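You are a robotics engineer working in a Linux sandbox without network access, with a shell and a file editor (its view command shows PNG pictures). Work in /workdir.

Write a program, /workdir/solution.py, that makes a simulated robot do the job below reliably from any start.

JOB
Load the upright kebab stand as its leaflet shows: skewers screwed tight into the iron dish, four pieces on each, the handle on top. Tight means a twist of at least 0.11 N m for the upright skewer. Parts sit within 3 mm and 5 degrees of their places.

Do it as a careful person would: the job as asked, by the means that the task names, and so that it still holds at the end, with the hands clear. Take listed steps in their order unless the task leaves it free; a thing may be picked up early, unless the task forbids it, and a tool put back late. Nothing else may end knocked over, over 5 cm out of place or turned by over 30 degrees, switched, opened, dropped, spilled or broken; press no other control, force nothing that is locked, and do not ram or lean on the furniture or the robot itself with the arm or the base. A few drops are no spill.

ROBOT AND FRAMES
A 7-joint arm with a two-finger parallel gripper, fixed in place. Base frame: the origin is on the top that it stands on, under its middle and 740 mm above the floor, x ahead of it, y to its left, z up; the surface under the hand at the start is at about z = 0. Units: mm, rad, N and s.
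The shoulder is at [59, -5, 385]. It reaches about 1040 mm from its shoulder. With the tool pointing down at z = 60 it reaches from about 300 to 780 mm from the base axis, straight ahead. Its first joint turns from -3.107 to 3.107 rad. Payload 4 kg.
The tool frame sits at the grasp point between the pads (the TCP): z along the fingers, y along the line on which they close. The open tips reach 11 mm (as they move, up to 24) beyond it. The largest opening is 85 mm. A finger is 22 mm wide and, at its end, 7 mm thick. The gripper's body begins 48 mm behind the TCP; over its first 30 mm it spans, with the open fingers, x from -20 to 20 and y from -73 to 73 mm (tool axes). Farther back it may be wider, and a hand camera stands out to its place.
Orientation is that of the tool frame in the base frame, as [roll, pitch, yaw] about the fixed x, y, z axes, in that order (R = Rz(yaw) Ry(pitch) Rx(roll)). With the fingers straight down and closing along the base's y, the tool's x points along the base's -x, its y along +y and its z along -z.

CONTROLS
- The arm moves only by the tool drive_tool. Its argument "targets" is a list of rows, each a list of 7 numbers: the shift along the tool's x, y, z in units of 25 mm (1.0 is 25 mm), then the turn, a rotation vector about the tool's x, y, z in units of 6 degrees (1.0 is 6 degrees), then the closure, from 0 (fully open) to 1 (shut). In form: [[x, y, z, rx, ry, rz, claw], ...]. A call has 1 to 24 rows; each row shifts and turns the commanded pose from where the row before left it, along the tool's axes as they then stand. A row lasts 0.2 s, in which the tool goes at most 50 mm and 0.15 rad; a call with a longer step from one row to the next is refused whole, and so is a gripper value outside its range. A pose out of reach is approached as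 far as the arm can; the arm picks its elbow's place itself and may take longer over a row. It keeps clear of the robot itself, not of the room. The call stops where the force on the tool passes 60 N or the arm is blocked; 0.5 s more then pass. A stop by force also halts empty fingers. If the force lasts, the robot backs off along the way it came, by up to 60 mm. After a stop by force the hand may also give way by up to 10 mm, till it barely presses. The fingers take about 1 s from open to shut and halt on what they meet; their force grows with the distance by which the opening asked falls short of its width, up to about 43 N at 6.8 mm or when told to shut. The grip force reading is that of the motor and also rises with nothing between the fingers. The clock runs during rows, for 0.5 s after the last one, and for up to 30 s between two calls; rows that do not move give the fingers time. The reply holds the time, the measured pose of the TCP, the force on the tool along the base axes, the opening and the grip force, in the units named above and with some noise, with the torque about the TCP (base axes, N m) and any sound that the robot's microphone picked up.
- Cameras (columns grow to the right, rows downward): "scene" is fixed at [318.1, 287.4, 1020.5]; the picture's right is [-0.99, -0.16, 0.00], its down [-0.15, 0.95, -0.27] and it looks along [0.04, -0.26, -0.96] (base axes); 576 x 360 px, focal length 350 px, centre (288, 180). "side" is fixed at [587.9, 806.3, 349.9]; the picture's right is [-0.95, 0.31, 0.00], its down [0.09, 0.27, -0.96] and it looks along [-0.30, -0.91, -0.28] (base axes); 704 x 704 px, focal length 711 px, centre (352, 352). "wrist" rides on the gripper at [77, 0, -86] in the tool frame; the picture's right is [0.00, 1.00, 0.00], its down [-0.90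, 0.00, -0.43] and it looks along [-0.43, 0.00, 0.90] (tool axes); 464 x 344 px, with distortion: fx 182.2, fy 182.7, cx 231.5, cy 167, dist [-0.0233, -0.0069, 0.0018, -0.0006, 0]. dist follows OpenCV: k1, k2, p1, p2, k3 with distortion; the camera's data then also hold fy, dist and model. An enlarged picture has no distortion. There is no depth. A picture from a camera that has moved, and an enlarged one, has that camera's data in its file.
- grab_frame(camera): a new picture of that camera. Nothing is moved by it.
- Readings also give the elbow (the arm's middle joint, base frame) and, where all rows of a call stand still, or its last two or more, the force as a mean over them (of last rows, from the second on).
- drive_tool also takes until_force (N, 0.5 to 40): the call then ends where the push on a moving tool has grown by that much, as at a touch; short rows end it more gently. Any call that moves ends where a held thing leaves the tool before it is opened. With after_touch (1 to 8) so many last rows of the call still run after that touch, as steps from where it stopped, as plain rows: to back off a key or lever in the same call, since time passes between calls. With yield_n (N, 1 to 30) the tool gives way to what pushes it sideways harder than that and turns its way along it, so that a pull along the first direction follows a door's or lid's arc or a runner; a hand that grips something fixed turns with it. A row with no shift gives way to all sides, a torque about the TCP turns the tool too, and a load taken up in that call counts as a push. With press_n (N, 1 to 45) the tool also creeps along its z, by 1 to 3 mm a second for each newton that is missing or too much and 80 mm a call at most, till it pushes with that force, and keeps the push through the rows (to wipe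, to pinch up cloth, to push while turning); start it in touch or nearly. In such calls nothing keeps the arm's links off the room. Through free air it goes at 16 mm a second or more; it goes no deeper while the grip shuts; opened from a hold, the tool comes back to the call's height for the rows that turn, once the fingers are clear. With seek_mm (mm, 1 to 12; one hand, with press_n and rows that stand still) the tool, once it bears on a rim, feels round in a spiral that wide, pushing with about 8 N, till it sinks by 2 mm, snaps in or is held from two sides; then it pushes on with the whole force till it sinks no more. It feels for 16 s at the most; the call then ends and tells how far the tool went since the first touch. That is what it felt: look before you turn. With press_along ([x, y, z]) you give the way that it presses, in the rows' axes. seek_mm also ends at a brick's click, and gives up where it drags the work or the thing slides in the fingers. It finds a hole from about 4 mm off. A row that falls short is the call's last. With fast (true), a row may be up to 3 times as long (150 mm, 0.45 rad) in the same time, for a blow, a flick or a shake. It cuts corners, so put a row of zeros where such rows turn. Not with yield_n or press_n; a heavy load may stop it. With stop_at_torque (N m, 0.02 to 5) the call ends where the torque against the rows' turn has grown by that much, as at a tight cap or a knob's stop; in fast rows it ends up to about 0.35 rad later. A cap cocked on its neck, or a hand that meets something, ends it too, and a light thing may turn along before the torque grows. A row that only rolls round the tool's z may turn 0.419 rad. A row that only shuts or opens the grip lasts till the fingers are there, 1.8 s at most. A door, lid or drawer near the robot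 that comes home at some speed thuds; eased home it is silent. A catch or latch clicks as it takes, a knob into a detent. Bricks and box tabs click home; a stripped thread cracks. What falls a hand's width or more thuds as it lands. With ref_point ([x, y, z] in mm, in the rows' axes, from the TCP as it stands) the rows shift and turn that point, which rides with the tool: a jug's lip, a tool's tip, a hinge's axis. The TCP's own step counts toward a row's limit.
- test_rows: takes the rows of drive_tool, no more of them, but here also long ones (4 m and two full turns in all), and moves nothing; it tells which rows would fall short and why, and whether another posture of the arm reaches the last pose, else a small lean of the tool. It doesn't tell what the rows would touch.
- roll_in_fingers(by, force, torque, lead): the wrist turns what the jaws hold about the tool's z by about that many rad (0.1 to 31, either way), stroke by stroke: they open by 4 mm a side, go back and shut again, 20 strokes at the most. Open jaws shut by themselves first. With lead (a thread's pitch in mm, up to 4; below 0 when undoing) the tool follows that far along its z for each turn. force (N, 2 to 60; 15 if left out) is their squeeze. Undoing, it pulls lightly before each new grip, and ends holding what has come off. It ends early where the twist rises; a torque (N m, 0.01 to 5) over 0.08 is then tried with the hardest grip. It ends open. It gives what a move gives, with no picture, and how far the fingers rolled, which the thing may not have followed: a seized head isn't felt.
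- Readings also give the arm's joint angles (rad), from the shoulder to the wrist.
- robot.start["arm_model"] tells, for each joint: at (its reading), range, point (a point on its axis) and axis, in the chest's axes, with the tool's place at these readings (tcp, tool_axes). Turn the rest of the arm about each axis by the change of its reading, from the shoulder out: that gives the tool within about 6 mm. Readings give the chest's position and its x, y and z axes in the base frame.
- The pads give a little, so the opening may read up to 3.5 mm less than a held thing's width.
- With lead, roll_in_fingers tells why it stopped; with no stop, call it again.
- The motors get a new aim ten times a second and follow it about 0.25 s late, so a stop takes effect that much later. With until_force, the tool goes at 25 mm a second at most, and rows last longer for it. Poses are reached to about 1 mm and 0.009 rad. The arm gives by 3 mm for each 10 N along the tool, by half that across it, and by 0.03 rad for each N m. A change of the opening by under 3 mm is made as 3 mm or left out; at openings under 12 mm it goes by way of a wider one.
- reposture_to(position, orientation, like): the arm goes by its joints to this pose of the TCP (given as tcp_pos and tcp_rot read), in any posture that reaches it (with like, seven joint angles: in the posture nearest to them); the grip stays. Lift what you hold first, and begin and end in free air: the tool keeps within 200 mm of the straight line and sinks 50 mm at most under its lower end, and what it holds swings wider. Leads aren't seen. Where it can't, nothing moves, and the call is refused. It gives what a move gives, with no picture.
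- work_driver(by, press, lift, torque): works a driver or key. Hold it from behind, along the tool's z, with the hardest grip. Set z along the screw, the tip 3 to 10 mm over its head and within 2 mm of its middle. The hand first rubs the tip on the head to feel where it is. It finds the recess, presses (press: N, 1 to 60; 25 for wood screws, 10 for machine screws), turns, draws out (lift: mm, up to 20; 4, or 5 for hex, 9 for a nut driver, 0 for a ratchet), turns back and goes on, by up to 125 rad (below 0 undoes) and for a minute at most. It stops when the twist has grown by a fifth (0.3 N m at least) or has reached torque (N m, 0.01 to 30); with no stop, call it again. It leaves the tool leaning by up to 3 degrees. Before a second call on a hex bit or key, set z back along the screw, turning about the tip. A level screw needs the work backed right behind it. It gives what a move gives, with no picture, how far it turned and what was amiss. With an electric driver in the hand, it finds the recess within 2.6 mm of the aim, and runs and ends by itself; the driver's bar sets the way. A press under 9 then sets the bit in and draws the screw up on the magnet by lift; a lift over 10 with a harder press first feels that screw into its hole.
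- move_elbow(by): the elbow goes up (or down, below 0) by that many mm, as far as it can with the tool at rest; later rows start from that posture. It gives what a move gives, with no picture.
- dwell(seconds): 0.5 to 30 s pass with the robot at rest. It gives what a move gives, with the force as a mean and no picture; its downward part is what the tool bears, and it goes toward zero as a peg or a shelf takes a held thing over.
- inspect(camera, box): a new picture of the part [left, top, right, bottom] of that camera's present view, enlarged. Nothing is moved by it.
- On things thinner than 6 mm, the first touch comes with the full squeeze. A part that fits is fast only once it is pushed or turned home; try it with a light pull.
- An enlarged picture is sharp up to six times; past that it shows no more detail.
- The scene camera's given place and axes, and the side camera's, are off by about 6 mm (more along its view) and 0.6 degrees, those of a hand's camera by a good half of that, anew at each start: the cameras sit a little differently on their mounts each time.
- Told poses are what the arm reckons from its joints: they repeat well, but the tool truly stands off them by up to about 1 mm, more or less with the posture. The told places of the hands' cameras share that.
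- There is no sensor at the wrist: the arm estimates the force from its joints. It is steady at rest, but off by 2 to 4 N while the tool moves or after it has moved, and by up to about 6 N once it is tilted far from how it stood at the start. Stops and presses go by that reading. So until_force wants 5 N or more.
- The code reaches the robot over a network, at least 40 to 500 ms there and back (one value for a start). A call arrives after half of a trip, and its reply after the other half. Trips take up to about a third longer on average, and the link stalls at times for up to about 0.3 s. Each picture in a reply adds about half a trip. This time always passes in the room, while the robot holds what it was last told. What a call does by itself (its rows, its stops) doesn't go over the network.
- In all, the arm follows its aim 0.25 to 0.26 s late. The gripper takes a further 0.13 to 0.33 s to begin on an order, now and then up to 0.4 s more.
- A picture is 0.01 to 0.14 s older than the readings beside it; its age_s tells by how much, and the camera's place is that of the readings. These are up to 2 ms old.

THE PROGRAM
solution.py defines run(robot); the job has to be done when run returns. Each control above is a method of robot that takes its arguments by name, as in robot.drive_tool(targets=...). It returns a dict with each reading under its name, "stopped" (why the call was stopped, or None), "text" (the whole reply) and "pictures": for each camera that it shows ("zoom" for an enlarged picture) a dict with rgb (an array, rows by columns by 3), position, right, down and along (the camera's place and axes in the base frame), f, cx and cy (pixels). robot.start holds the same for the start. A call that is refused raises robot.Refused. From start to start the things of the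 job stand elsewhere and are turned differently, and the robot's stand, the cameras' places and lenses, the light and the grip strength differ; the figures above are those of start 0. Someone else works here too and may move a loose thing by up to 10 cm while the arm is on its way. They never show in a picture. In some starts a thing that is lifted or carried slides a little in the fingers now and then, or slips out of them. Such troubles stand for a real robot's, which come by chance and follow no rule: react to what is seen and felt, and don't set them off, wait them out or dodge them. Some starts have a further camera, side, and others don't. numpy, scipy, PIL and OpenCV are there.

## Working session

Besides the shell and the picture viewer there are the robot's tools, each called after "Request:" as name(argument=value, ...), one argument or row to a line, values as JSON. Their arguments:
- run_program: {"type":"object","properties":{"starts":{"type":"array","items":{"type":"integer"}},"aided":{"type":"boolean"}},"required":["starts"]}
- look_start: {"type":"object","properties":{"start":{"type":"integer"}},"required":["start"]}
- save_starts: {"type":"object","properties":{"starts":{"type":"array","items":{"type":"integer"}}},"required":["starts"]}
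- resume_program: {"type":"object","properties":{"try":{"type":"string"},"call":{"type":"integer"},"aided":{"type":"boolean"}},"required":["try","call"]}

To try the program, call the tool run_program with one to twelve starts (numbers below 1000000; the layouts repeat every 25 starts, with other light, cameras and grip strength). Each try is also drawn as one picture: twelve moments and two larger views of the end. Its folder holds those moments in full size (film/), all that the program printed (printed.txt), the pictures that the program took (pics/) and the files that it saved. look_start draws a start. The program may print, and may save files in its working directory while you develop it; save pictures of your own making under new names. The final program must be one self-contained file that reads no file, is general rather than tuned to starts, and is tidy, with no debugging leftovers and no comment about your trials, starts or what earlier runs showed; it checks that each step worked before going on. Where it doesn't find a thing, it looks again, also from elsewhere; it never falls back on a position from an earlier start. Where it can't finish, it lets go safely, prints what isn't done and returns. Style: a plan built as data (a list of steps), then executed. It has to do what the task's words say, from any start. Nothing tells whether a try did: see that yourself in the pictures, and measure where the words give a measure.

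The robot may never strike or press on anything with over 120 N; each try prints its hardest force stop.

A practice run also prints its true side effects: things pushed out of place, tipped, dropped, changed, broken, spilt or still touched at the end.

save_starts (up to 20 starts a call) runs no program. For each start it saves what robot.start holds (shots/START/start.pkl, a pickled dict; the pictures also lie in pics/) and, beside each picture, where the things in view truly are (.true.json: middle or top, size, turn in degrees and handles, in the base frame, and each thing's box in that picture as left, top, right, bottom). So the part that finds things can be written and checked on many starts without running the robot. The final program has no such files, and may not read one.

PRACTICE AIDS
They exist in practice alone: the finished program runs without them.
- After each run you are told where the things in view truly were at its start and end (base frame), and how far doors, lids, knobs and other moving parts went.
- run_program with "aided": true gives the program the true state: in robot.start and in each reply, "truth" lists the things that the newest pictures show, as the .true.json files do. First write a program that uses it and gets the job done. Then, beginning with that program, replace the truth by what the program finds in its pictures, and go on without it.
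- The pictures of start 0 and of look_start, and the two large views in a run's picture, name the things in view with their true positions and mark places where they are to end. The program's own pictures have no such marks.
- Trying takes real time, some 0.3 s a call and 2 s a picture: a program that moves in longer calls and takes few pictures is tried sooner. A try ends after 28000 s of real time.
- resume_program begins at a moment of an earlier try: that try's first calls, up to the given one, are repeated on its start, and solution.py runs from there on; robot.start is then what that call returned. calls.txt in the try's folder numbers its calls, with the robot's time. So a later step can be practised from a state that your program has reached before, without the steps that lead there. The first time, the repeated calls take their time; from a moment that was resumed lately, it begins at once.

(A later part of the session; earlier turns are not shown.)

```bash
cd /workdir && cat src/s3_view.py src/s4_fit.py src/s5_map.py
```

```text
# --------------------------------------------------------------------------
# Pictures
# --------------------------------------------------------------------------


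def sample(image, pixels):
    """The image at these pixel places (..., 2); NaN outside it."""
    flat = np.asarray(pixels, np.float32).reshape(-1, 2)
    padded = np.resize(flat, (len(flat) // 1024 + 1, 1024, 2))
    values = cv2.remap(image, padded, None, cv2.INTER_LINEAR, borderValue=(np.nan,) * 4)
    return values.reshape(-1, *image.shape[2:])[:len(flat)].reshape(pixels.shape[:-1] + image.shape[2:])


def blur(image, sigma):
    return cv2.GaussianBlur(image, (0, 0), sigma)


def slopes(image):
    """The change per pixel along the columns and the rows."""
    return np.stack([cv2.Sobel(image, cv2.CV_32F, 1, 0, scale=0.125),
                     cv2.Sobel(image, cv2.CV_32F, 0, 1, scale=0.125)], -1)


def softened(vectors, half):
    """The vectors with their lengths eased toward one; a length of `half` gives 0.7."""
    return np.nan_to_num(vectors / np.sqrt((vectors ** 2).sum(-1, keepdims=True) + half ** 2))


def doubled(vectors):
    """The vectors with their angles doubled, so that opposite ones agree."""
    x, y = vectors[..., 0], vectors[..., 1]
    return np.stack([x * x - y * y, 2 * x * y], -1)


def tones(rgb):
    """Brightness, red against green, and yellow against blue, all as logarithms."""
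    r, g, b = np.moveaxis(np.log(rgb + np.float32(12)), -1, 0)
    return np.stack([0.3 * r + 0.55 * g + 0.15 * b, r - g, (r + g) / 2 - b], -1)


class View:
    """A picture without distortion, and where it was taken from."""

    def __init__(self, picture, mount=Pose(), told=None):
        self.rgb = picture["rgb"]
        self.smooth = blur(self.rgb.astype(np.float32), 0.7)
        self.tones = tones(self.smooth)
        self.blinds = []
        self.told = told or Pose(picture["position"], Rotation.from_matrix(
            np.column_stack([picture["right"], picture["down"], picture["along"]])).as_matrix())
        self.focal = picture["f"]
        self.centre = np.array([picture["cx"], picture["cy"]]) - 0.5
        self.seat(mount)

    def seat(self, mount):
        self.mount, self.pose = mount, self.told @ mount

    def project(self, points):
        q = self.pose.local(points)
        return q[..., :2] / np.maximum(q[..., 2:], 1.0) * self.focal + self.centre

    def at(self, points):
        return sample(self.tones, self.project(points))

    def rays(self, pixels):
        flat = (np.asarray(pixels, float) - self.centre) / self.focal
        return unit(np.concatenate([flat, np.ones_like(flat[..., :1])], -1) @ self.pose.R.T)

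    def onto(self, pixels, z):
        rays = self.rays(pixels)
        return self.pose.p + rays * (z - self.pose.p[2]) / rays[..., 2:]

    def scale(self, point):
        """Pixels per millimetre at this point."""
        return self.focal / self.pose.local(point)[2]


class Chart:
    """A view redrawn from straight above, true to scale at one height."""

    def __init__(self, view, centre, reach, cell):
        self.view, self.cell = view, cell
        steps = np.arange(-int(reach / cell), int(reach / cell) + 1) * cell
        self.points = np.stack([*np.meshgrid(steps, steps), np.zeros((len(steps),) * 2)], -1) + centre
        source = blur(view.tones, max(0.3, 0.4 * cell * view.focal / norm(view.pose.p - centre)))
        self.tones = sample(source, view.project(self.points))

    def edges(self, weights, half):
        """Where this mix of the tones rises, and which way."""
        return softened(slopes(blur(self.tones @ np.float32(weights), 0.9)) / self.cell, half)

    def distances(self, point):
        return np.linalg.norm(self.points[..., :2] - point[:2], axis=-1)

    def match(self, field, outline, turns, least, signed=True):
        """Scores and poses at which the outline (points and normals) lies on the field's edges, the best first."""
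        points, normals = outline
        half = int(np.linalg.norm(points, axis=1).max() / self.cell) + 2
        field = np.pad(field if signed else doubled(field), ((half, half), (half, half), (0, 0))).astype(np.float32)
        found = []
        for turn in turns:
            R = spin(turn)[:2, :2]
            cells = np.round(points @ R.T / self.cell).astype(int) + half
            pattern = np.zeros((2 * half + 1, 2 * half + 1, 2), np.float32)
            np.add.at(pattern, (cells[:, 1], cells[:, 0]), normals @ R.T if signed else doubled(normals @ R.T))
            scores = cv2.matchTemplate(field, pattern, cv2.TM_CCORR) / len(points)
            found += [(score, Pose(at_height(point, 0), spin(turn))) for score, point in self.peaks(scores, least, 5)]
        return sorted(found, key=lambda match: -match[0])

    def peaks(self, scores, least, size):
        top = (scores == cv2.dilate(scores, np.ones((size, size)))) & (scores > least)
        return sorted(zip(scores[top].tolist(), self.points[top]), key=lambda peak: -peak[0])


def flat(points, z):
    return np.column_stack([points, np.full(len(points), z)])


def circle(radius, count=48, centre=(0, 0)):
    """Points round a circle, and their outward normals."""
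    angles = np.arange(count) * 2 * np.pi / count
    normals = np.column_stack([np.cos(angles), np.sin(angles)])
    return normals * radius + centre, normals


def polygon(corners, spacing, closed=True):
    """Points along the sides between counter-clockwise corners, and their outward normals."""
    corners = np.array(corners, float)
    points, normals = [], []
    for a, b in zip(corners if closed else corners[:-1], np.roll(corners, -1, 0)):
        count = max(1, round(norm(b - a) / spacing))
        points.append(a + (np.arange(count)[:, None] + 0.5) / count * (b - a))
        normals.append(np.tile(unit([b[1] - a[1], a[0] - b[0]]), (count, 1)))
    return np.vstack(points), np.vstack(normals)


def rectangle(size, spacing):
    return polygon(np.array([[-1, -1], [1, -1], [1, 1], [-1, 1]]) * size[:2] / 2, spacing)


class Cameras:
    """Takes the pictures. `mount` is how the hand camera truly sits against its told place."""

    def __init__(self, robot, arm):
        self.robot, self.arm = robot, arm
        self.lens = robot.start["pictures"]["wrist"]
        self.on_hand = arm.pose.inverse() @ View(self.lens).told
        self.mount = Pose()

    def scene(self):
        return View(self.robot.grab_frame(camera="scene")["pictures"]["scene"])

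    def wide(self):
        height, width = self.lens["rgb"].shape[:2]
        return self.enlarged([0, 0, width, height])

    def close(self, points, margin):
        """A picture from the hand that shows these points with a margin in millimetres."""
        q = (self.arm.pose @ self.on_hand @ self.mount).local(np.atleast_2d(points))
        pixels = q[:, :2] / q[:, 2:] * self.lens["f"] + [self.lens["cx"], self.lens["cy"]]
        spread = margin * self.lens["f"] * np.linalg.norm(q, axis=1, keepdims=True) / q[:, 2:] ** 2
        low, high = (pixels - spread).min(0), (pixels + spread).max(0)
        full = np.array(self.lens["rgb"].shape[1::-1])
        size = full * np.clip(((high - low) / full).max(), 1 / 6, 1)
        corner = np.clip((low + high - size) / 2, 0, full - size)
        return self.enlarged(np.round([*corner, *(corner + size)]).astype(int).tolist())

    def enlarged(self, box):
        picture = self.robot.inspect(camera="wrist", box=box)["pictures"]["zoom"]
        view = View(picture, self.mount, self.arm.pose @ self.on_hand)
        view.raw, view.hand, view.w = picture, self.arm.pose, self.arm.opening  # dev
        view.blinds = finger_solids(self.arm.pose, self.arm.opening)
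        return view


# --------------------------------------------------------------------------
# Fitting models of the metal parts to the edges in pictures
# --------------------------------------------------------------------------


class Turned:
    """A round body: its profile, the circles that show as edges, and the heights between which its flanks show."""

    def __init__(self, profile, rims=(), flanks=(), bore=0.0, at=(0, 0, 0)):
        self.radii, self.heights = np.array(profile, float).T
        self.rims, self.flanks, self.bore, self.at = rims, flanks, bore, np.array(at, float)

    def moved(self, to):
        return Turned(np.column_stack([self.radii, self.heights]), self.rims, self.flanks, self.bore, self.at + to)

    def radius(self, z):
        return np.interp(z, self.heights, self.radii, left=0, right=0)

    def holds(self, points):
        q = points - self.at
        radial = np.hypot(q[..., 0], q[..., 1])
        return ((radial < self.radius(q[..., 2]) - 0.2) & (radial > self.bore + 0.2 * bool(self.bore))
                & (q[..., 2] < self.heights[-1] - 0.2))

    def edges(self, eye, spacing):
        """Points on the edges seen from the eye, and the edges' directions there."""
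        for radius, z in self.rims:
            points, normals = circle(radius, int(np.clip(2 * np.pi * radius / spacing, 14, 100)))
            yield flat(points, z) + self.at, flat(normals @ [[0, 1], [-1, 0]], 0)
        to_eye = eye - self.at
        for low, high in self.flanks:
            z = np.linspace(low, high, int(np.clip((high - low) / spacing, 3, 30)) + 2)[1:-1]
            slope = (self.radius(z[-1]) - self.radius(z[0])) / (z[-1] - z[0])
            cosine = (self.radius(z[0]) + slope * (to_eye[2] - z[0])) / max(norm(to_eye[:2]), 1e-6)
            for side in (-1, 1) if abs(cosine) < 0.9 else ():
                out = heading(bearing(to_eye) + side * np.arccos(cosine))
                yield self.at + np.outer(self.radius(z), out) + np.outer(z, UP), np.tile(UP + slope * out, (len(z), 1))


class Ridge:
    """A straight edge."""

    def __init__(self, start, end):
        self.start, self.end = np.array(start, float), np.array(end, float)

    def holds(self, points):
        return np.zeros(points.shape[:-1], bool)

    def edges(self, eye, spacing):
        points = np.linspace(self.start, self.end, int(np.clip(norm(self.end - self.start) / spacing, 3, 16)))
        yield points, np.tile(unit(self.end - self.start), (len(points), 1))


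def outline(model, pose, view, spacing=4.0):
    """The model's edge points that the view shows, in the model's frame, and the edges' normals in the picture."""
    eye = pose.local(view.pose.p)
    step = spacing / max(view.scale(pose.p), 0.1)
    points, tangents = (np.vstack(part) for part in zip(*(edge for body in model for edge in body.edges(eye, step))))
    pixels = view.project(pose(points))
    shown = ((pixels > 3) & (pixels < np.array(view.rgb.shape[1::-1]) - 4)).all(1)
    points, tangents, pixels = points[shown], tangents[shown], pixels[shown]
    sight = points[:, None] + unit(eye - points)[:, None] * np.geomspace(0.6, min(norm(eye), 260), 80)[:, None]
    hidden = np.zeros(len(points), bool)
    for body in model:
        hidden |= body.holds(sight).any(1)
    for solid in view.blinds:
        hidden |= (solid.distance(pose(sight[:, 25:])) < 0).any(1)
    along = unit(view.project(pose(points + 0.1 * tangents)) - pixels)
    return points[~hidden], along[~hidden] @ [[0, 1], [-1, 0]]


def edge_offsets(view, pixels, normals, reach):
    """For each point, how far along its normal the likeliest edge lies, and from 0 to 1 how clear that edge is."""
    steps = np.arange(-reach - 2, reach + 2.01, 0.5)
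    across = pixels[:, None] + normals[:, None] * steps[:, None]
    along = (normals @ [[0, 1], [-1, 0]])[:, None]
    profile = np.nan_to_num(np.mean([sample(view.smooth, across + k * along) for k in (-1.5, 0, 1.5)], 0))
    rise = np.linalg.norm(profile[:, 2:] - profile[:, :-2], axis=-1)
    rise /= np.sqrt(np.median(profile.mean(-1), 1, keepdims=True) + 30)
    middle, before, after = rise[:, 1:-1], rise[:, :-2], rise[:, 2:]
    clear = middle ** 2 / (middle ** 2 + 0.5 ** 2)
    merit = clear * middle ** 0.3 * (middle >= before) * (middle > after) * np.exp(-(steps[2:-2] / reach) ** 2)
    best = np.arange(len(pixels)), merit.argmax(1)
    bend = np.minimum(before[best] - 2 * middle[best] + after[best], -1e-6)
    shift = np.clip(0.25 * (before[best] - after[best]) / bend, -0.25, 0.25)
    return steps[2:-2][best[1]] + shift, clear[best] * (merit[best] > 0)


def spread(shift, rise, tilt, turn):
    """How far a pose may be off, in millimetres and degrees, along and about the base's axes."""
    return np.array([shift, shift, rise, tilt * DEG, tilt * DEG, turn * DEG])


def fit(model, start, views, leeway, reach=8.0, mount_leeway=None):
    """The pose near the start that lays the model on the views' edges, and the share of its outline that they bear out.

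    With mount_leeway the views' common mount is fitted too.
    """
    leeway = leeway if mount_leeway is None else np.concatenate([leeway, mount_leeway])
    change, mount = np.zeros(len(leeway)), views[0].mount

    def place(numbers):
        if mount_leeway is not None:
            for view in views:
                view.seat(mount.nudged(numbers[6:]))
        return start.nudged(numbers)

    def positions(numbers):
        pose = place(numbers)
        return np.concatenate([(view.project(pose(points)) * normals).sum(1)
                               for view, (points, normals) in zip(views, outlines)])

    for width in [*np.geomspace(reach, 2.5, 5), 2.0, 2.0]:
        pose = place(change)
        outlines = [outline(model, pose, view) for view in views]
        if sum(len(points) for points, _ in outlines) < 20:
            return start, 0.0
        offsets, clear = np.hstack([edge_offsets(view, view.project(pose(points)), normals, width)
                                    for view, (points, normals) in zip(views, outlines) if len(points)])
        now = positions(change)
        slope = np.column_stack([(positions(change + 1e-3 * step) - now) / 1e-3 for step in np.diag(leeway)])
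        misses = offsets
        for _ in range(4):
            weights = 0.3 * clear / (1 + (misses / (0.25 * width)) ** 2)
            step = np.linalg.solve(slope.T * weights @ slope + np.eye(len(leeway)),
                                   slope.T * weights @ offsets - change / leeway)
            misses = offsets - slope @ step
        change = change + step * leeway
    return place(change), float(np.mean(clear * (np.abs(misses) < 1.0)))


def search(model, starts, view, reach, step):
    """The best of the starts, each shifted over a level grid, by how well the model lies on the view's edges."""
    grain = max(1.0, 0.6 * step * view.scale(starts[0].p))
    gradients = [slopes(blur(channel, grain)) * grain for channel in np.moveaxis(view.smooth, -1, 0)]
    field = sum(doubled(g) for g in gradients) / (sum((g ** 2).sum(-1, keepdims=True) for g in gradients) + 60)
    steps = np.arange(-int(reach / step), int(reach / step) + 1) * step
    shifts = flat(np.stack(np.meshgrid(steps, steps), -1).reshape(-1, 2), 0)
    best = (-1.0, starts[0])
    for start in starts:
        points, normals = outline(model, start, view, 7.0)
        if len(points) >= 10:
            seen = np.nan_to_num(sample(field, view.project(start(points) + shifts[:, None])))
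            scores = (seen * doubled(normals)).sum(-1).mean(1)
            best = max(best, (scores.max(), start.shifted(shifts[scores.argmax()])), key=lambda found: found[0])
    return best[1]


# --------------------------------------------------------------------------
# The rough map: what a wide picture tells
# --------------------------------------------------------------------------

SLATE_SIZE = np.array([264.0, 211.0, 12.0])
RACK_SIZE = np.array([210.0, 68.0, 14.0])
RACK_PITCH = 70.0
LEAFLET_WIDTH, LEAFLET_HEIGHT, LEAFLET_LEAN = 420.0, 305.0, 30.5 * DEG
LID_RADIUS = 126.0
WORK_REACH = 950.0
WHITE = np.log(255 + 12)

# Least and greatest tones of each colour, against those of the counter.
COLOURS = {
    "orange": ((-3, 0.40, 0.30), (3, 3, 3)),
    "onion": ((-3, 0.11, -3), (3, 3, 0.10)),
    "green": ((-3, -3, 0.24), (3, -0.04, 3)),
    "paneer": ((0.10, -0.03, 0.07), (3, 0.14, 0.36)),
    "cream": ((-3, -0.03, 0.065), (3, 0.14, 0.40)),
    "pale": ((-0.15, -0.07, -0.20), (3, 0.14, 0.40)),
    "knob": ((-3, 0.14, 0.15), (0.0, 0.45, 0.62)),
    "plain": ((-3, -0.09, -0.12), (0.25, 0.09, 0.12)),
}


def likeness(relative_tones, colour):
    """From 0 to 1, how well each pixel has the colour."""
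    low, high = COLOURS[colour]
    inside = np.minimum(relative_tones - np.float32(low), np.float32(high) - relative_tones)
    return np.nan_to_num(np.clip(inside / np.float32([0.16, 0.06, 0.08]) + 0.5, 0, 1).min(-1))


def counter_tones(view, dish):
    """The tones of the counter, as seen round the dish."""
    ring = np.vstack([circle(radius, 60, dish.p[:2])[0] for radius in (97, 105, 115)])
    return np.nanmedian(view.at(flat(ring, 0)), 0)


def ring_mean(image, cell, inner, outer):
    steps = np.arange(-int(outer / cell), int(outer / cell) + 1) * cell
    radii = np.hypot(*np.meshgrid(steps, steps))
    kernel = ((radii >= inner) & (radii <= outer)).astype(np.float32)
    return cv2.filter2D(image, -1, kernel / kernel.sum(), borderType=cv2.BORDER_CONSTANT)


def spot_dish(view):
    chart = Chart(view, at_height(SHOULDER, 15), WORK_REACH, 3.0)
    for _, pose in chart.match(chart.edges([1, 0, 0], 0.02), circle(86, 90), [0.0], 0.7):
        inside, outside = (view.at(pose(flat(circle(radius)[0], 10)))[:, 0] for radius in (70, 102))
        if np.mean(inside < outside - 0.2) > 0.6:
            return pose
    return None


def spot_slate(view, dish):
    chart = Chart(view, at_height(dish.p, SLATE_SIZE[2] / 2), 550, 5.0)
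    found = chart.match(chart.edges([1, 0, 0], 0.012), rectangle(SLATE_SIZE, 6), np.arange(0, 180, 1.5) * DEG, 0.6)
    return next((pose for _, pose in found if norm((pose.p - SHOULDER)[:2]) > 200), None)


def spot_rack(view, dish):
    chart = Chart(view, at_height(dish.p, RACK_SIZE[2] / 2), 500, 4.0)
    found = chart.match(chart.edges([0, 0, -1], 0.015), rectangle(RACK_SIZE, 6), np.arange(0, 180, 2) * DEG, 0.65)
    return found[0][1] if found else None


def spot_lid(view, slate, dish):
    """The glass lid that lies beyond the slate."""
    chart = Chart(view, at_height(slate.p + unit(slate.p - dish.p) * 300, 8), 180, 2.0)
    found = chart.match(chart.edges([1, 0, 0], 0.02), circle(LID_RADIUS, 120), [0.0], 0.45, signed=False)
    return next((pose for _, pose in found if norm(pose.p - slate.p) > 230), None)


def leaflet_face(leaflet):
    """The frame of the leaning sheet: x along its lower edge, y up the sheet."""
    return leaflet @ Pose(R=rot([np.pi / 2 - LEAFLET_LEAN, 0, 0]))


def spot_leaflet(view, dish):
    """The middle of the leaflet's lower edge, with y pointing to its back."""
    chart = Chart(view, at_height(dish.p, 0), 700, 5.0)
    half = LEAFLET_WIDTH / 2
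    edge = polygon([[-half, 25], [-half, 0], [half, 0], [half, 25]], 5, closed=False)
    border, outward = polygon([[-half, 110], [-half, 0], [half, 0], [half, 110]], 8, closed=False)
    sheet = np.stack(np.meshgrid(np.arange(-180, 180, 6.0), np.arange(10, 120, 6.0)), -1).reshape(-1, 2)
    base, paper = counter_tones(view, dish), np.array([1.0, 0.0, 1.5])
    best = (0.75, None)
    for _, pose in chart.match(chart.edges(-paper, 0.008), edge, np.arange(0, 360, 1.5) * DEG, 0.5):
        face = leaflet_face(pose)
        inside, outside = (view.at(face(flat(border + step * outward, 0))) - base for step in (-13, 12))
        usual = np.median(np.nan_to_num(inside), 0)
        printed = np.mean(view.at(face(flat(sheet, 0)))[:, 0] < base[0] + usual[0] - 0.4)
        score = np.mean(np.clip(np.nan_to_num((inside - outside) @ paper) / 0.15, -1, 1))
        if -450 < pose.local(dish.p)[1] < -80 and usual[1] < 0.12 and 0.08 < printed < 0.4 and score > best[0]:
            best = (score, pose)
    return best[1]


def spot_blobs(view, base, colour, centre, reach, radius=16.0):
    """Scores and places of the patches of this colour that stand alone on a plain ground, the best first."""
    chart = Chart(view, centre, reach, 2.0)
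    relative = chart.tones - base

    def around(image, inner, outer):
        return ring_mean(np.nan_to_num(image), chart.cell, inner * radius, outer * radius)

    def patches(like):
        return blur(around(like, 0.35, 1) - around(like, 1.5, 1.9), 1.5)

    score = patches(likeness(relative, colour))
    if colour == "paneer":
        # Glare bleaches paneer. It then shows as a white patch, or on a white counter by its hole alone.
        bleached = patches(np.clip((chart.tones[..., 0] - WHITE) / 0.05 + 1.5, 0, 1))
        hole = np.clip((around(relative[..., 0], 0.4, 0.7) - around(relative[..., 0], 0, 0.15)) / 0.4, 0, 0.8)
        score = np.max([score, bleached, hole * around(likeness(relative, "pale"), 0.4, 0.8) ** 4], 0)
    return chart.peaks(score * around(likeness(relative, "plain"), 1.6, 2.1), 0.1, int(radius))
```

```bash
cd /workdir && cat src/s6_piece.py src/s7_parts.py src/s8_eyes.py
```

```text
# --------------------------------------------------------------------------
# Measuring a piece of food from its silhouettes and its hole
# --------------------------------------------------------------------------


class Kind:
    """A rounded block with a hole along z.

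    Its lumps make it look larger than it is to the touch; the powers of its
    corners and edges run from 1 (sharp) to 2 (round).
    """

    def __init__(self, name, size, looks, powers):
        self.name, (self.width, self.height) = name, size
        self.looks, self.powers = looks, powers
        self.square = powers[0] < 2

    def extent(self, directions):
        """How far the block reaches from its middle along these directions."""
        n, (width, height), (p, q) = np.abs(directions), self.looks, self.powers
        level = width / 2 * (n[..., 0] ** p + n[..., 1] ** p) ** (1 / p)
        return (level ** q + (height / 2 * n[..., 2]) ** q) ** (1 / q)


KINDS = {kind.name: kind for kind in (
    Kind("orange", (32.0, 28.0), (33.5, 29.5), (1.47, 1.27)),
    Kind("onion", (36.0, 18.0), (36.6, 18.6), (2.0, 1.27)),
    Kind("green", (31.0, 27.0), (32.2, 28.2), (1.36, 1.30)),
    Kind("paneer", (30.0, 20.0), (31.6, 21.6), (1.24, 1.34)),
)}


class Sighting:
    """One close view of a piece: the planes that touch its silhouette, and where it shows a dark hole."""

    def __init__(self, view, kind, near, base):
        self.view, self.normals = view, np.zeros((0, 3))
        scale = view.scale(near)
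        pixels = np.moveaxis(np.indices(view.rgb.shape[1::-1]), 0, -1).swapaxes(0, 1)
        radii = np.linalg.norm(np.cross(view.rays(pixels), near - view.pose.p), axis=-1)
        relative = blur(view.tones, 0.25 * scale) - base
        like = likeness(relative, kind.name)
        if kind.name == "paneer":
            ground = np.percentile(relative[(radii > 28) & (radii < 36)][:, 0], 70)
            like = np.maximum(likeness(relative, "cream"), (relative[..., 0] > ground + 0.2) & (radii < 20))
        disc = cv2.getStructuringElement(cv2.MORPH_ELLIPSE, (int(1.2 * scale) * 2 + 1,) * 2)
        mask = ndimage.binary_fill_holes((like > 0.5) & (radii < 30)).astype(np.uint8)
        labels = cv2.connectedComponents(cv2.morphologyEx(mask, cv2.MORPH_OPEN, disc))[1]
        inner = labels[(radii < 15) & (labels > 0)]
        self.area = 0.0
        if len(inner) == 0:
            return
        hull = cv2.convexHull(cv2.findNonZero((labels == np.bincount(inner).argmax()).astype(np.uint8)))
        self.area = cv2.contourArea(hull) / scale ** 2
        outward = circle(1, 36)[1]
        touch = hull[(hull[:, 0] @ outward.T).argmax(0), 0] + 0.5 * outward
        self.normals = unit(np.cross(view.rays(touch - outward @ [[0, 1], [-1, 0]] * 20), view.rays(touch)))
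        self.normals *= np.sign((self.normals * (view.rays(touch + outward) - view.rays(touch))).sum(1))[:, None]
        self.hull = hull
        inside = cv2.fillConvexPoly(np.zeros(mask.shape, np.float32), hull, 1.0)
        light = np.log(view.smooth.max(-1) + 12)
        cover = ring_mean(inside, 1 / scale, 5.5, 8)
        dip = ring_mean(light * inside, 1 / scale, 5.5, 8) / np.maximum(cover, 0.01) - ring_mean(light, 1 / scale, 0, 3.2)
        self.dip = (dip * (cover > 0.8) * inside).astype(np.float32)


@functools.lru_cache(maxsize=None)
def orientations(square):
    """Rotations that cover the ways in which a piece can lie."""
    found = []
    for tilt in np.arange(0, 91, 7.5) * DEG:
        count = max(1, round(48 * np.sin(tilt)))
        for way, turn in itertools.product(np.arange(count) * 2 * np.pi / count, range(0, 90 if square else 1, 6)):
            found.append(rot(heading(way) * tilt) @ spin(turn * DEG))
    return np.array(found)


def likeliest(kind, sightings, axes):
    """Of these orientations, the pose that suits the sightings best, its misfit, and how clearly its hole shows."""
    normals = np.vstack([s.normals for s in sightings])
    wanted = np.concatenate([s.normals @ s.view.pose.p for s in sightings]) - kind.extent(normals @ axes)
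    weights = np.ones_like(wanted)
    for _ in range(4):
        weighted = weights[:, None] * normals.T
        centres = np.linalg.solve(weighted @ normals, weighted @ wanted[..., None])[..., 0]
        misses = wanted - centres @ normals.T
        weights = 1 / (1 + misses ** 2)
    misfit = np.log1p(misses ** 2).mean(1)
    shown, evidence = np.zeros(len(axes)), np.zeros(len(axes))
    for s in sightings:
        facing = (axes[:, :, 2] * unit(s.view.pose.p - centres)).sum(1)
        mouths = centres + axes[:, :, 2] * np.sign(facing)[:, None] * (kind.looks[1] / 2 - 0.5)
        dips = np.maximum(np.nan_to_num(sample(s.dip, s.view.project(mouths))), 0) / max(s.dip.max(), 0.8)
        trust = np.clip((np.abs(facing) - 0.4) / 0.3, 0, 1)
        evidence += dips * np.clip(np.abs(facing) / 0.4, 0, 1) - 0.25 * trust
        shown = np.maximum(shown, dips * trust)
    best = np.argmin(misfit - evidence / len(sightings))
    return Pose(centres[best], axes[best]), misfit[best], shown[best]


def piece_pose(kind, sightings):
    rough = likeliest(kind, sightings, orientations(kind.square))[0]
    turns = np.array(list(itertools.product(np.arange(-7.5, 8, 1.5) * DEG, repeat=3)))
    return likeliest(kind, sightings, rough.R @ Rotation.from_rotvec(turns).as_matrix())


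def hole_shift(before, after, mouth):
    """How far a held piece's top has moved between two views, along the tool's axes, and how alike it looks.

    Each view comes with the tool's pose; `mouth` is the pose of the hole's mouth in the tool's frame.
    """
    steps = np.arange(-20, 20.1, 0.25)
    grid = mouth.p + np.stack(np.meshgrid(steps, steps), -1) @ [unit(np.cross([0, 1, 0], mouth.axis)), [0, 1, 0]]
    charts = []
    for view, tool in (before, after):
        light = np.nan_to_num(sample(np.log(view.smooth.max(-1) + 12), view.project(tool(grid))))
        charts.append(blur(light, 1.5) - blur(light, 12))
    scores = cv2.matchTemplate(charts[1], charts[0][44:-44, 44:-44], cv2.TM_CCOEFF_NORMED)
    row, column = np.unravel_index(scores.argmax(), scores.shape)
    return grid[row + 36, column + 36] - mouth.p, float(scores.max())


# --------------------------------------------------------------------------
# The parts, and what is known of where they are
# --------------------------------------------------------------------------

POSTS = [heading(k * 120 * DEG) * 47.0 for k in range(3)]
DISH_RADIUS, DISH_FLOOR, BOSS_TOP, STUD_TOP = 85.8, 7.2, 18.0, 27.4
NUT_WIDTH, NUT_HEIGHT, ROD_WIDTH, ROD_TOP, SKEWER_LENGTH = 27.5, 16.0, 7.0, 113.4, 132.0
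KNOB_WIDTH, HANDLE_HEIGHT, EYE_HEIGHT = 26.0, 32.0, 7.8
PITCH = 1.0

DISH_RIM = Turned([(80, 0), (DISH_RADIUS, 17)], [(DISH_RADIUS, 17), (82, 17), (76, DISH_FLOOR)], bore=80.5)
BOSS = Turned([(10.9, DISH_FLOOR), (10.9, 17.9)], [(10.9, 17.9)], [(DISH_FLOOR, 17.9)])
STUD = Turned([(2.1, 17.9), (2.1, STUD_TOP)], [(1.95, STUD_TOP)], [(17.9, STUD_TOP)])
SKEWER = [
    Turned([(13.7, 0), (13.7, 15.8)], [(13.05, 15.8)]),
    Turned([(3.5, 15.8), (3.5, ROD_TOP), (2, ROD_TOP + 0.01), (2, 130.2), (0, SKEWER_LENGTH)],
           [(3.24, ROD_TOP), (2, 130.2)], [(15.8, ROD_TOP), (ROD_TOP + 0.1, 130.2)]),
]
HANDLE = [
    Turned([(11, 0), (11, 9), (13, 12), (13, 27), (10, HANDLE_HEIGHT)]),
    *(Turned([(8.03, 0), (8.03, EYE_HEIGHT)], [(8.03, EYE_HEIGHT), (2.34, EYE_HEIGHT)], bore=2.1, at=at)
      for at in POSTS),
    *(Ridge(*Pose(R=spin(bearing(at)))([[16, y, 6.5], [37, y, 6.5]])) for at in POSTS for y in (-3.43, 3.43)),
]
SLATE_EDGES = [Ridge([*a, 10.7], [*b, 10.7]) for x, y in itertools.product((-133, 133), (-106.4, 106.4))
               for a, b in (([0, y], [0.94 * x, y]), ([x, 0], [x, 0.92 * y]))]


class Part:
    """A skewer, a piece or the handle. It is fitted along its z axis; `doubt` is how far its pose may be off."""

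    def __init__(self, name, pose, doubt=0.0):
        self.name, self.pose, self.doubt = name, pose, doubt
        self.kind = KINDS.get(name)
        self.half = np.array([self.kind.width, self.kind.width, self.kind.height]) / 2 if self.kind else None
        self.round = not (self.kind and self.kind.square)
        self.snags = 0

    @property
    def underside(self):
        return self.half[2] if self.kind else 0.0

    def flipped(self):
        return Part(self.name, self.pose @ Pose(R=rot([np.pi, 0, 0])))

    def as_it_lies(self):
        """This piece taken as a plain block that stands on whichever side is lowest."""
        level = unit(np.cross(UP, self.pose.axis))
        side = self.pose.R[:, :2] @ ([1, 0] if abs(self.pose.R[2, 0]) > abs(self.pose.R[2, 1]) else [0, 1])
        up = np.cross(self.pose.axis, level) if self.round else side * np.sign(side[2])
        block_ = Part(self.name, Pose(self.pose.p, np.column_stack([self.pose.axis, np.cross(up, self.pose.axis), up])))
        block_.half, block_.round = self.half[::-1], False
        return block_

    @property
    def middle(self):
        return self.pose([0, 0, {"skewer": SKEWER_LENGTH / 2, "handle": HANDLE_HEIGHT / 2}.get(self.name, 0)])

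    def solids(self, frame=Pose()):
        pose, grow = frame @ self.pose, self.doubt
        if self.name == "skewer":
            return [post(pose, NUT_WIDTH / 2, 0, NUT_HEIGHT, grow), post(pose, ROD_WIDTH / 2, 0, SKEWER_LENGTH, grow)]
        if self.name == "handle":
            return [post(pose, KNOB_WIDTH / 2, 0, HANDLE_HEIGHT, grow), post(pose, 55, 0, EYE_HEIGHT, grow)]
        if self.round or self.doubt > 2:
            return [post(pose, self.half[1], -self.half[2], self.half[2], grow)]
        return [block(pose, 2 - self.half, self.half - 2, grow + 2)]

    def balls(self, pose):
        """The part at this pose, as balls."""
        if self.name == "skewer":
            balls = np.vstack([balls_in_box([-14, -14, 0], [14, 14, NUT_HEIGHT]), balls_along(UP * 20, UP * 128, 4)])
        elif self.name == "handle":
            balls = np.vstack([balls_along(UP * 8, at + UP * 8, 8) for at in POSTS])
        else:
            balls = balls_in_box(-self.half, self.half)
        return np.column_stack([pose(balls[:, :3]), balls[:, 3]])


class World:
    """The map of the counter. Fitted parts have their poses in the dish's frame."""

    def __init__(self):
        self.dish = self.leaflet = self.rack = self.slate = self.lid = None
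        self.loose = []
        self.stacks = [[] for _ in POSTS]
        self.handle = None

    def fitted(self):
        return [part for stack in self.stacks for part in stack] + ([self.handle] if self.handle else [])

    def solids(self, but=None):
        """The obstacles. Until the leaflet is found, nothing below its height counts as clear."""
        solids = ROBOT_SOLIDS + [block(Pose(), [-2000, -2000, -100], [2000, 2000, 0 if self.leaflet else 280])]
        if not self.leaflet:
            return solids
        half = LEAFLET_WIDTH / 2
        solids += [
            block(leaflet_face(self.leaflet), [-half, 0, -150], [half, LEAFLET_HEIGHT, 0], 12),
            block(self.leaflet, [-2000, 185, 0], [2000, 400, 2000], 15),
            post(self.dish, DISH_RADIUS, 0, DISH_FLOOR),
            Solid("ring", self.dish.raised(8.5), [DISH_RADIUS - 4, 4, 8.5]),
            block(self.rack, -RACK_SIZE * [0.5, 0.5, 0], RACK_SIZE * [0.5, 0.5, 1]),
            block(self.slate, (SLATE_SIZE + 5) * [-0.5, -0.5, 0], (SLATE_SIZE + [5, 5, 0]) * [0.5, 0.5, 1]),
        ]
        for at, stack in zip(POSTS, self.stacks):
            solids.append(post(self.dish @ Pose(at), 11, 0, BOSS_TOP if stack else STUD_TOP))
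        if self.lid:
            solids += [post(self.lid, radius, 0, top) for radius, top in ((LID_RADIUS, 15), (95, 32), (25, 65))]
        solids += [solid for part in self.fitted() if part is not but for solid in part.solids(self.dish)]
        return solids + [solid for part in self.loose if part is not but for solid in part.solids()]

    def floor(self, point):
        """The height of what a thing at this point stands on."""
        for pose, size in ((self.slate, SLATE_SIZE), (self.rack, RACK_SIZE)):
            if (np.abs(pose.local(point)[:2]) < size[:2] / 2).all():
                return size[2]
        return DISH_FLOOR if norm((point - self.dish.p)[:2]) < DISH_RADIUS else 0.0

    def stand_model(self):
        """The dish with all that is fitted to its studs."""
        model = [DISH_RIM]
        for at, stack in zip(POSTS, self.stacks):
            if not stack:
                model += [BOSS.moved(at), STUD.moved(at)]
            for part in stack:
                if part.kind:
                    radius = part.kind.width * 0.6
                    model.append(Turned([(radius, -part.underside), (radius, part.underside)], at=part.pose.p))
                else:
                    model += [body.moved(part.pose.p) for body in SKEWER]
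        return model

    def seat(self, name, post_number):
        """Where the next piece on this skewer belongs, in the dish's frame: on the stack, a face to the middle."""
        height = BOSS_TOP + NUT_HEIGHT + sum(part.kind.height for part in self.stacks[post_number][1:])
        at = POSTS[post_number]
        return Pose(at + UP * (height + KINDS[name].height / 2), spin(bearing(at)))

    def free_spots(self, near):
        """Places on the slate with room for the fingers round them, the nearest first."""
        grid = np.array(list(itertools.product(range(-100, 101, 25), range(-75, 76, 25))), float)
        spots = self.slate(flat(grid, SLATE_SIZE[2]))
        room = np.array([min([norm((part.pose.p - spot)[:2]) for part in self.loose] + [85.0]) for spot in spots])
        awkward = np.maximum(np.abs(np.linalg.norm((spots - SHOULDER)[:, :2], axis=1) - 470) - 110, 0)
        return spots[np.argsort(0.1 * np.linalg.norm(spots - near, axis=1) + 0.3 * awkward - room)]


# --------------------------------------------------------------------------
# Finding and measuring things
# --------------------------------------------------------------------------


def first(found):
    return next((thing for thing in found if thing is not None), None)


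class Eyes:
    """Moves the hand camera about and keeps the map up to date."""

    def __init__(self, robot, arm, world):
        self.arm, self.world = arm, world
        self.cameras = Cameras(robot, arm)
        self.overviews = []
        self.scene_mount, self.scene_tones, self.hand_tones = Pose(), None, None
        self.mirages = []

    def look(self, point, depth, twist):
        """Takes the hand to where its camera sees the point; the twist counts from the way out from the base."""
        out, solids, balls = bearing(point - SHOULDER), self.world.solids(), self.arm.balls()
        others = [solid for solid in solids if solid.distance(point) > 6]
        options = itertools.product((0, 25, 50, 90, 130), range(-50, 51, 10), (0, -20, 20, -45, 45))
        failures = 0
        for extra, lean, turn in sorted(options, key=lambda o: o[0] + 1.5 * abs(o[1]) + abs(o[2])):
< truncated lines 299-336 >
...one)
        done = 0
        for count, (turn, radius) in enumerate([(0, 400), (50, 400), (-50, 400), (-25, 560), (25, 560),
                                                (95, 400), (-95, 400), (140, 400), (-140, 400)], 1):
            way = middle + turn * DEG
            try:
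                self.arm.travel(Pose(at_height(SHOULDER, 380) + heading(way) * radius, hand_axes(way, -15 * DEG)))
            except Unreachable:
                continue
            views += [self.cameras.wide(), self.cameras.scene()]
            dish = dish or first(spot_dish(view) for view in views[-2:])
            if dish:
                for name, spot in (("leaflet", spot_leaflet), ("rack", spot_rack), ("slate", spot_slate)):
                    found[name] = found[name] or first(spot(view, dish) for view in views[done:])
                done = len(views)
            if count >= 3 and all(found.values()):
                break
        else:
            raise Trouble("the dish, the leaflet, the rack or the slate is not in sight")
        self.overviews = views
        self.world.dish = dish
        vars(self.world).update(found)
        self.expect_skewers(15.0)

    def expect_skewers(self, doubt):
        places = self.world.rack([[k * RACK_PITCH, 0, RACK_SIZE[2]] for k in (-1, 0, 1)])
        self.world.loose = [Part("skewer", Pose(place), doubt) for place in places]

    def calibrate(self):
        """Finds how the hand camera truly sits, from views of the empty dish all round."""
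        world, views = self.world, []
        for depth, twists in ((240, (-45, 135)), (110, (-135, -45, 45, 135))):
            for _ in self.looks(world.dish.p + UP * 15, depth, twists):
                if not views:
                    world.dish = spot_dish(self.cameras.wide()) or world.dish
                views.append(self.cameras.close(world.dish.p + UP * 15, 104))
        if len(views) < 4:
            raise Trouble("too few views of the dish")
        model = world.stand_model()
        turned = [Pose(world.dish.p, spin(turn * DEG)) for turn in range(0, 120, 3)]
        starts = [search(model, turned, view, 16, 2.0) for view in views[-3:]]
        best = (0.0, None, None)
        for start in starts:
            for view in views:
                view.seat(Pose())
            pose, support = fit(model, start, views, spread(10, 1, 0.1, 5), 14, spread(4, 4, 0.5, 0.5))
            pose, support = fit(model, pose, views, spread(3, 1, 0.05, 2), 4, spread(2, 2, 0.3, 0.3))
            best = max(best, (support, pose, views[0].mount), key=lambda result: result[0])
            if support > 0.7:
                break
        note("calibrate", views, best[0], best[1].p, best[1].yaw / DEG, best[2].p, rotvec(best[2].R) / DEG)  # dev
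        if best[0] < 0.55:
            raise Trouble("the dish does not fit its pictures")
        world.dish, self.cameras.mount = Pose(best[1].p, spin(best[1].yaw)), best[2]
        self.hand_tones = np.nanmedian([counter_tones(view, world.dish) for view in views[:2]], 0)

    def chart(self):
        """Maps the rack, the slate, the lid and the pieces with the calibrated camera."""
        world = self.world
        for view in self.overviews:
            seen = None if view.blinds else spot_dish(view)
            if seen and norm(seen.p - world.dish.p) < 50:
                self.scene_tones = counter_tones(view, seen)
                self.scene_mount = Pose(at_height(world.dish.p - seen.p, 0) @ view.told.R)
                break
        for view in self.overviews:
            view.seat(self.cameras.mount if view.blinds else self.scene_mount)
        views = sorted(self.overviews, key=lambda view: not view.blinds)
        world.leaflet = first(spot_leaflet(view, world.dish) for view in views) or world.leaflet
        world.rack = first(spot_rack(view, world.dish) for view in views) or world.rack
        world.slate = first(spot_slate(view, world.dish) for view in views) or world.slate
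        self.expect_skewers(8.0)
        views = [self.cameras.wide() for _ in self.looks(world.slate.p, 300, (-90, 0, 90))]
        fits = [fit(SLATE_EDGES, search(SLATE_EDGES, [world.slate], view, 16, 2.0), views, spread(5, 0.1, 0.1, 2))
                for view in views]
        pose, support = max(fits, key=lambda result: result[1], default=(None, 0.0))
        if support > 0.3:
            world.slate = Pose(at_height(pose.p, 0), spin(pose.yaw))
        world.lid = first(spot_lid(view, world.slate, world.dish) for view in views + self.overviews)
        for view in views:
            self.notice(view, world.slate.p, 330)
        note("chart", views, support, world.lid and world.slate.local(world.lid.p), len(world.loose) - 3, [(p.name[:2], *p.pose.p[:2].round().astype(int).tolist()) for p in world.loose[3:]])  # dev

    def notice(self, view, centre, reach, names=KINDS, least=0.45):
        """Enters the pieces that a wide view shows into the map."""
        world = self.world
        base, doubt = (self.hand_tones, 4.0) if view.blinds else (self.scene_tones, 9.0)
        fitted = [(part.name, world.dish(part.pose.p)) for part in world.fitted()]
        for name in names:
            for _, point in spot_blobs(view, base, name, at_height(centre, 22), reach) if base is not None else ():
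                if _ < least:
                    break
                ray = unit(point - view.pose.p)
                level = world.floor(point) + 0.75 * KINDS[name].height
                point = at_height(point + ray * (level - point[2]) / ray[2], level - 0.25 * KINDS[name].height)
                behind = world.leaflet.local(point)
                if (any(norm(np.cross(place - point, ray)) < 22 for other, place in fitted if other == name)
                        or any(other == name and norm(place - point) < 15 for other, place in self.mirages)
                        or behind[1] > 0 and abs(behind[0]) < LEAFLET_WIDTH / 2):
                    continue
                known = first(part for part in world.loose if part.name == name and norm(part.pose.p - point) < 28)
                if known is None:
                    world.loose.append(Part(name, Pose(point), doubt))
                elif known.doubt >= doubt or norm(known.pose.p - point) > 2.5 * doubt:
                    known.pose, known.doubt = Pose(point), doubt

    def hunt(self, name):
        """Looks over the counter for a piece of this kind, ever more widely."""
        world = self.world
        for least, centre, twists in ((0.4, world.slate.p, (-90, 0)), (0.3, world.dish.p, (-120, 0, 120)),
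                                      (0.2, world.slate.p, (45, 135)), (0.15, world.dish.p, (-60, 60))):
            for _ in self.looks(centre, 300, twists):
                self.notice(self.cameras.wide(), centre, 450, [name], least)
                scene = self.cameras.scene()
                scene.seat(self.scene_mount)
                self.notice(scene, world.dish.p, 550, [name], max(least, 0.4))
                if any(part.name == name for part in world.loose):
                    return
        raise Trouble(f"no {name} piece is in sight")

    # The parts

    def piece(self, name):
        """Finds a loose piece of this kind and measures it."""
        world = self.world
        for _ in range(8):
            if not any(part.name == name for part in world.loose):
                self.hunt(name)
            part = min((part for part in world.loose if part.name == name), key=self.awkwardness)
            if self.measure_piece(part):
                return part
        raise Trouble(f"no {name} piece could be measured")

    def awkwardness(self, part):
        """Low for a part that is well known and stands free."""
        gap = min([norm(other.pose.p - part.pose.p) for other in self.world.loose if other is not part] + [70])
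        return 40 * part.snags + 3 * part.doubt - gap + 0.05 * norm(part.pose.p - self.world.slate.p)

    def measure_piece(self, part):
        world, sightings = self.world, []
        for _ in self.looks(part.pose.p, 65, (-120, 0, 120)):
            if not sightings:
                part.doubt = max(part.doubt, 4.0)
                self.notice(self.cameras.wide(), part.pose.p, 170)
            sightings.append(Sighting(self.cameras.close(part.pose.p, 36), part.kind, part.pose.p, self.hand_tones))
            if sightings[-1].area < 450:
                break
        seen = [sighting for sighting in sightings if sighting.area >= 450]
        pose, misfit, shown = piece_pose(part.kind, seen) if len(seen) >= 2 else (None, np.inf, 0.0)
        note("piece", [s.view for s in sightings], part.name, [round(s.area) for s in sightings], misfit, shown,  # dev
             pose and pose.p, pose and pose.tilt / DEG)  # dev
        if misfit > 0.8 or len(seen) < len(sightings):
            world.loose.remove(part)
            if len(sightings) == 1:
                self.mirages.append((part.name, part.pose.p))
            return False
        if pose.axis @ (UP + 0.3 * unit(pose.p - world.slate.p)) < 0:
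            pose = pose @ Pose(R=rot([np.pi, 0, 0]))
        if pose.tilt < 9.5 * DEG:
            pose = Pose(pose.p, swing(pose.axis, UP) @ pose.R)
        part.pose, part.doubt = pose, 0.0
        world.loose = [other for other in world.loose
                       if other is part or other.name != part.name or norm(other.pose.p - pose.p) > 30]
        return True

    def skewer(self):
        """Measures the loose skewer that is easiest to get at."""
        world = self.world
        for part in sorted((part for part in world.loose if part.name == "skewer"),
                           key=lambda part: 200 * part.snags + abs(norm((part.pose.p - SHOULDER)[:2]) - 450)):
            views, pose = [], part.pose
            for _ in self.looks(part.middle, 110, (-60, 0, 60)):
                views.append(self.cameras.close(pose([[0, 0, 5], [0, 0, 125]]), 22))
                if len(views) == 1:
                    pose = search(SKEWER, [pose], views[0], 22, 1.0)
            if len(views) < 2:
                continue
            pose, support = fit(SKEWER, pose, views, spread(3, 1, 0.3, 0.01), 6)
            note("skewer", views, support, pose.p, pose.p - part.pose.p, pose.tilt / DEG)  # dev
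            if support > 0.45:
                part.pose, part.doubt = pose, 0.0
                return part
        raise Trouble("no skewer could be measured")

    def handle(self):
        """Finds the handle by its wooden knob and measures it."""
        world = self.world
        tried = []
        known = [(1.0, part.middle) for part in world.loose if part.name == "handle"]
        world.loose = [part for part in world.loose if part.name != "handle"]
        for found in itertools.chain([known], self.knobs()):
            for _, point in found:
                if any(norm(point - place) < 25 for place in tried):
                    continue
                tried.append(point)
                point = at_height(point, world.floor(point))
                views = [self.cameras.close(point, 80) for _ in self.looks(point + UP * 16, 80, (-60, 0, 60))]
                if len(views) < 2:
                    continue
                turned = [Pose(point, spin(turn * DEG)) for turn in range(0, 120, 3)]
                pose, support = max((fit(HANDLE, search(HANDLE, turned, view, 26, 2.0), views, spread(3, 1, 0.3, 3))
                                     for view in views), key=lambda result: result[1])
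                note("handle", views, support, pose.p, pose.p - point, pose.tilt / DEG)  # dev
                if support > 0.4:
                    world.loose.append(Part("handle", pose))
                    return world.loose[-1]
        raise Trouble("the handle is not in sight")

    def knobs(self):
        """From one place after another, the brown patches that may be the handle's knob."""
        world = self.world
        beyond = world.rack.p + unit(world.rack.p - world.dish.p) * 80
        for centre, twists in ((beyond, (0, 90)), (world.dish.p, (-90, 90)), (world.slate.p, (-90, 90))):
            for _ in self.looks(centre, 280, twists):
                scene = self.cameras.scene()
                scene.seat(self.scene_mount)
                found = spot_blobs(self.cameras.wide(), self.hand_tones, "knob", at_height(centre, 25), 400, 13.0)
                if self.scene_tones is not None:
                    found += spot_blobs(scene, self.scene_tones, "knob", at_height(centre, 25), 400, 13.0)
                found = [(score - norm(point - beyond) / 1500, point) for score, point in found
                         if score > 0.3 and norm(point - world.dish.p) > 110 and world.leaflet.local(point)[1] < 185]
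                yield sorted(found, key=lambda blob: -blob[0])[:2]

    def stand(self, view=None):
        """Measures the dish with what is on it, from where the hand is."""
        world = self.world
        model = world.stand_model()
        view = view or self.stand_view()
        pose, support = fit(model, world.dish, [view], spread(2, 0.7, 0.05, 2), 6)
        if support < 0.5:
            turned = [Pose(world.dish.p, spin(world.dish.yaw + turn * DEG)) for turn in range(-12, 13, 2)]
            pose, support = max((pose, support), fit(model, search(model, turned, view, 16, 1.5), [view],
                                                     spread(2, 0.7, 0.05, 2), 6), key=lambda result: result[1])
        note("stand", [view], support, pose.p - world.dish.p, wrap(pose.yaw - world.dish.yaw) / DEG)  # dev
        if support < 0.35:
            raise Trouble("the stand is not where it was")
        world.dish = Pose(pose.p, spin(pose.yaw))

    def stand_view(self, also=()):
        rim = flat(circle(DISH_RADIUS, 12)[0], 15)
        tips = [at + UP * (BOSS_TOP + SKEWER_LENGTH) for at, stack in zip(POSTS, self.world.stacks) if stack]
        return self.cameras.close(np.vstack([self.world.dish(np.vstack([rim, *tips])), *also]), 14)

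    def sits_on(self, name, post_number):
        """Whether a piece of this kind shows at its seat on the skewer, from here or else from other sides."""
        seat = self.world.dish(self.world.seat(name, post_number).p)
        outward = (bearing(seat - self.world.dish.p) - bearing(seat - SHOULDER)) / DEG
        twists = sorted(wrap(outward + turn, 360) for turn in (-50, 0, 50))
        for _ in itertools.chain([None], self.looks(seat, TIP + 30 - seat[2], twists)):
            view = self.cameras.close(seat, 50)
            sighting = Sighting(view, KINDS[name], seat, self.hand_tones)
            if sighting.area > 400:
                moments = cv2.moments(sighting.hull)
                ray = view.rays(np.array([moments["m10"], moments["m01"]]) / moments["m00"])
                miss = norm(np.cross(seat - view.pose.p, ray))
                note("height", [view], name, miss, sighting.area)  # dev
                if miss < 6:
                    return True
            note("no height", [view], name, sighting.area)  # dev
        return False
```

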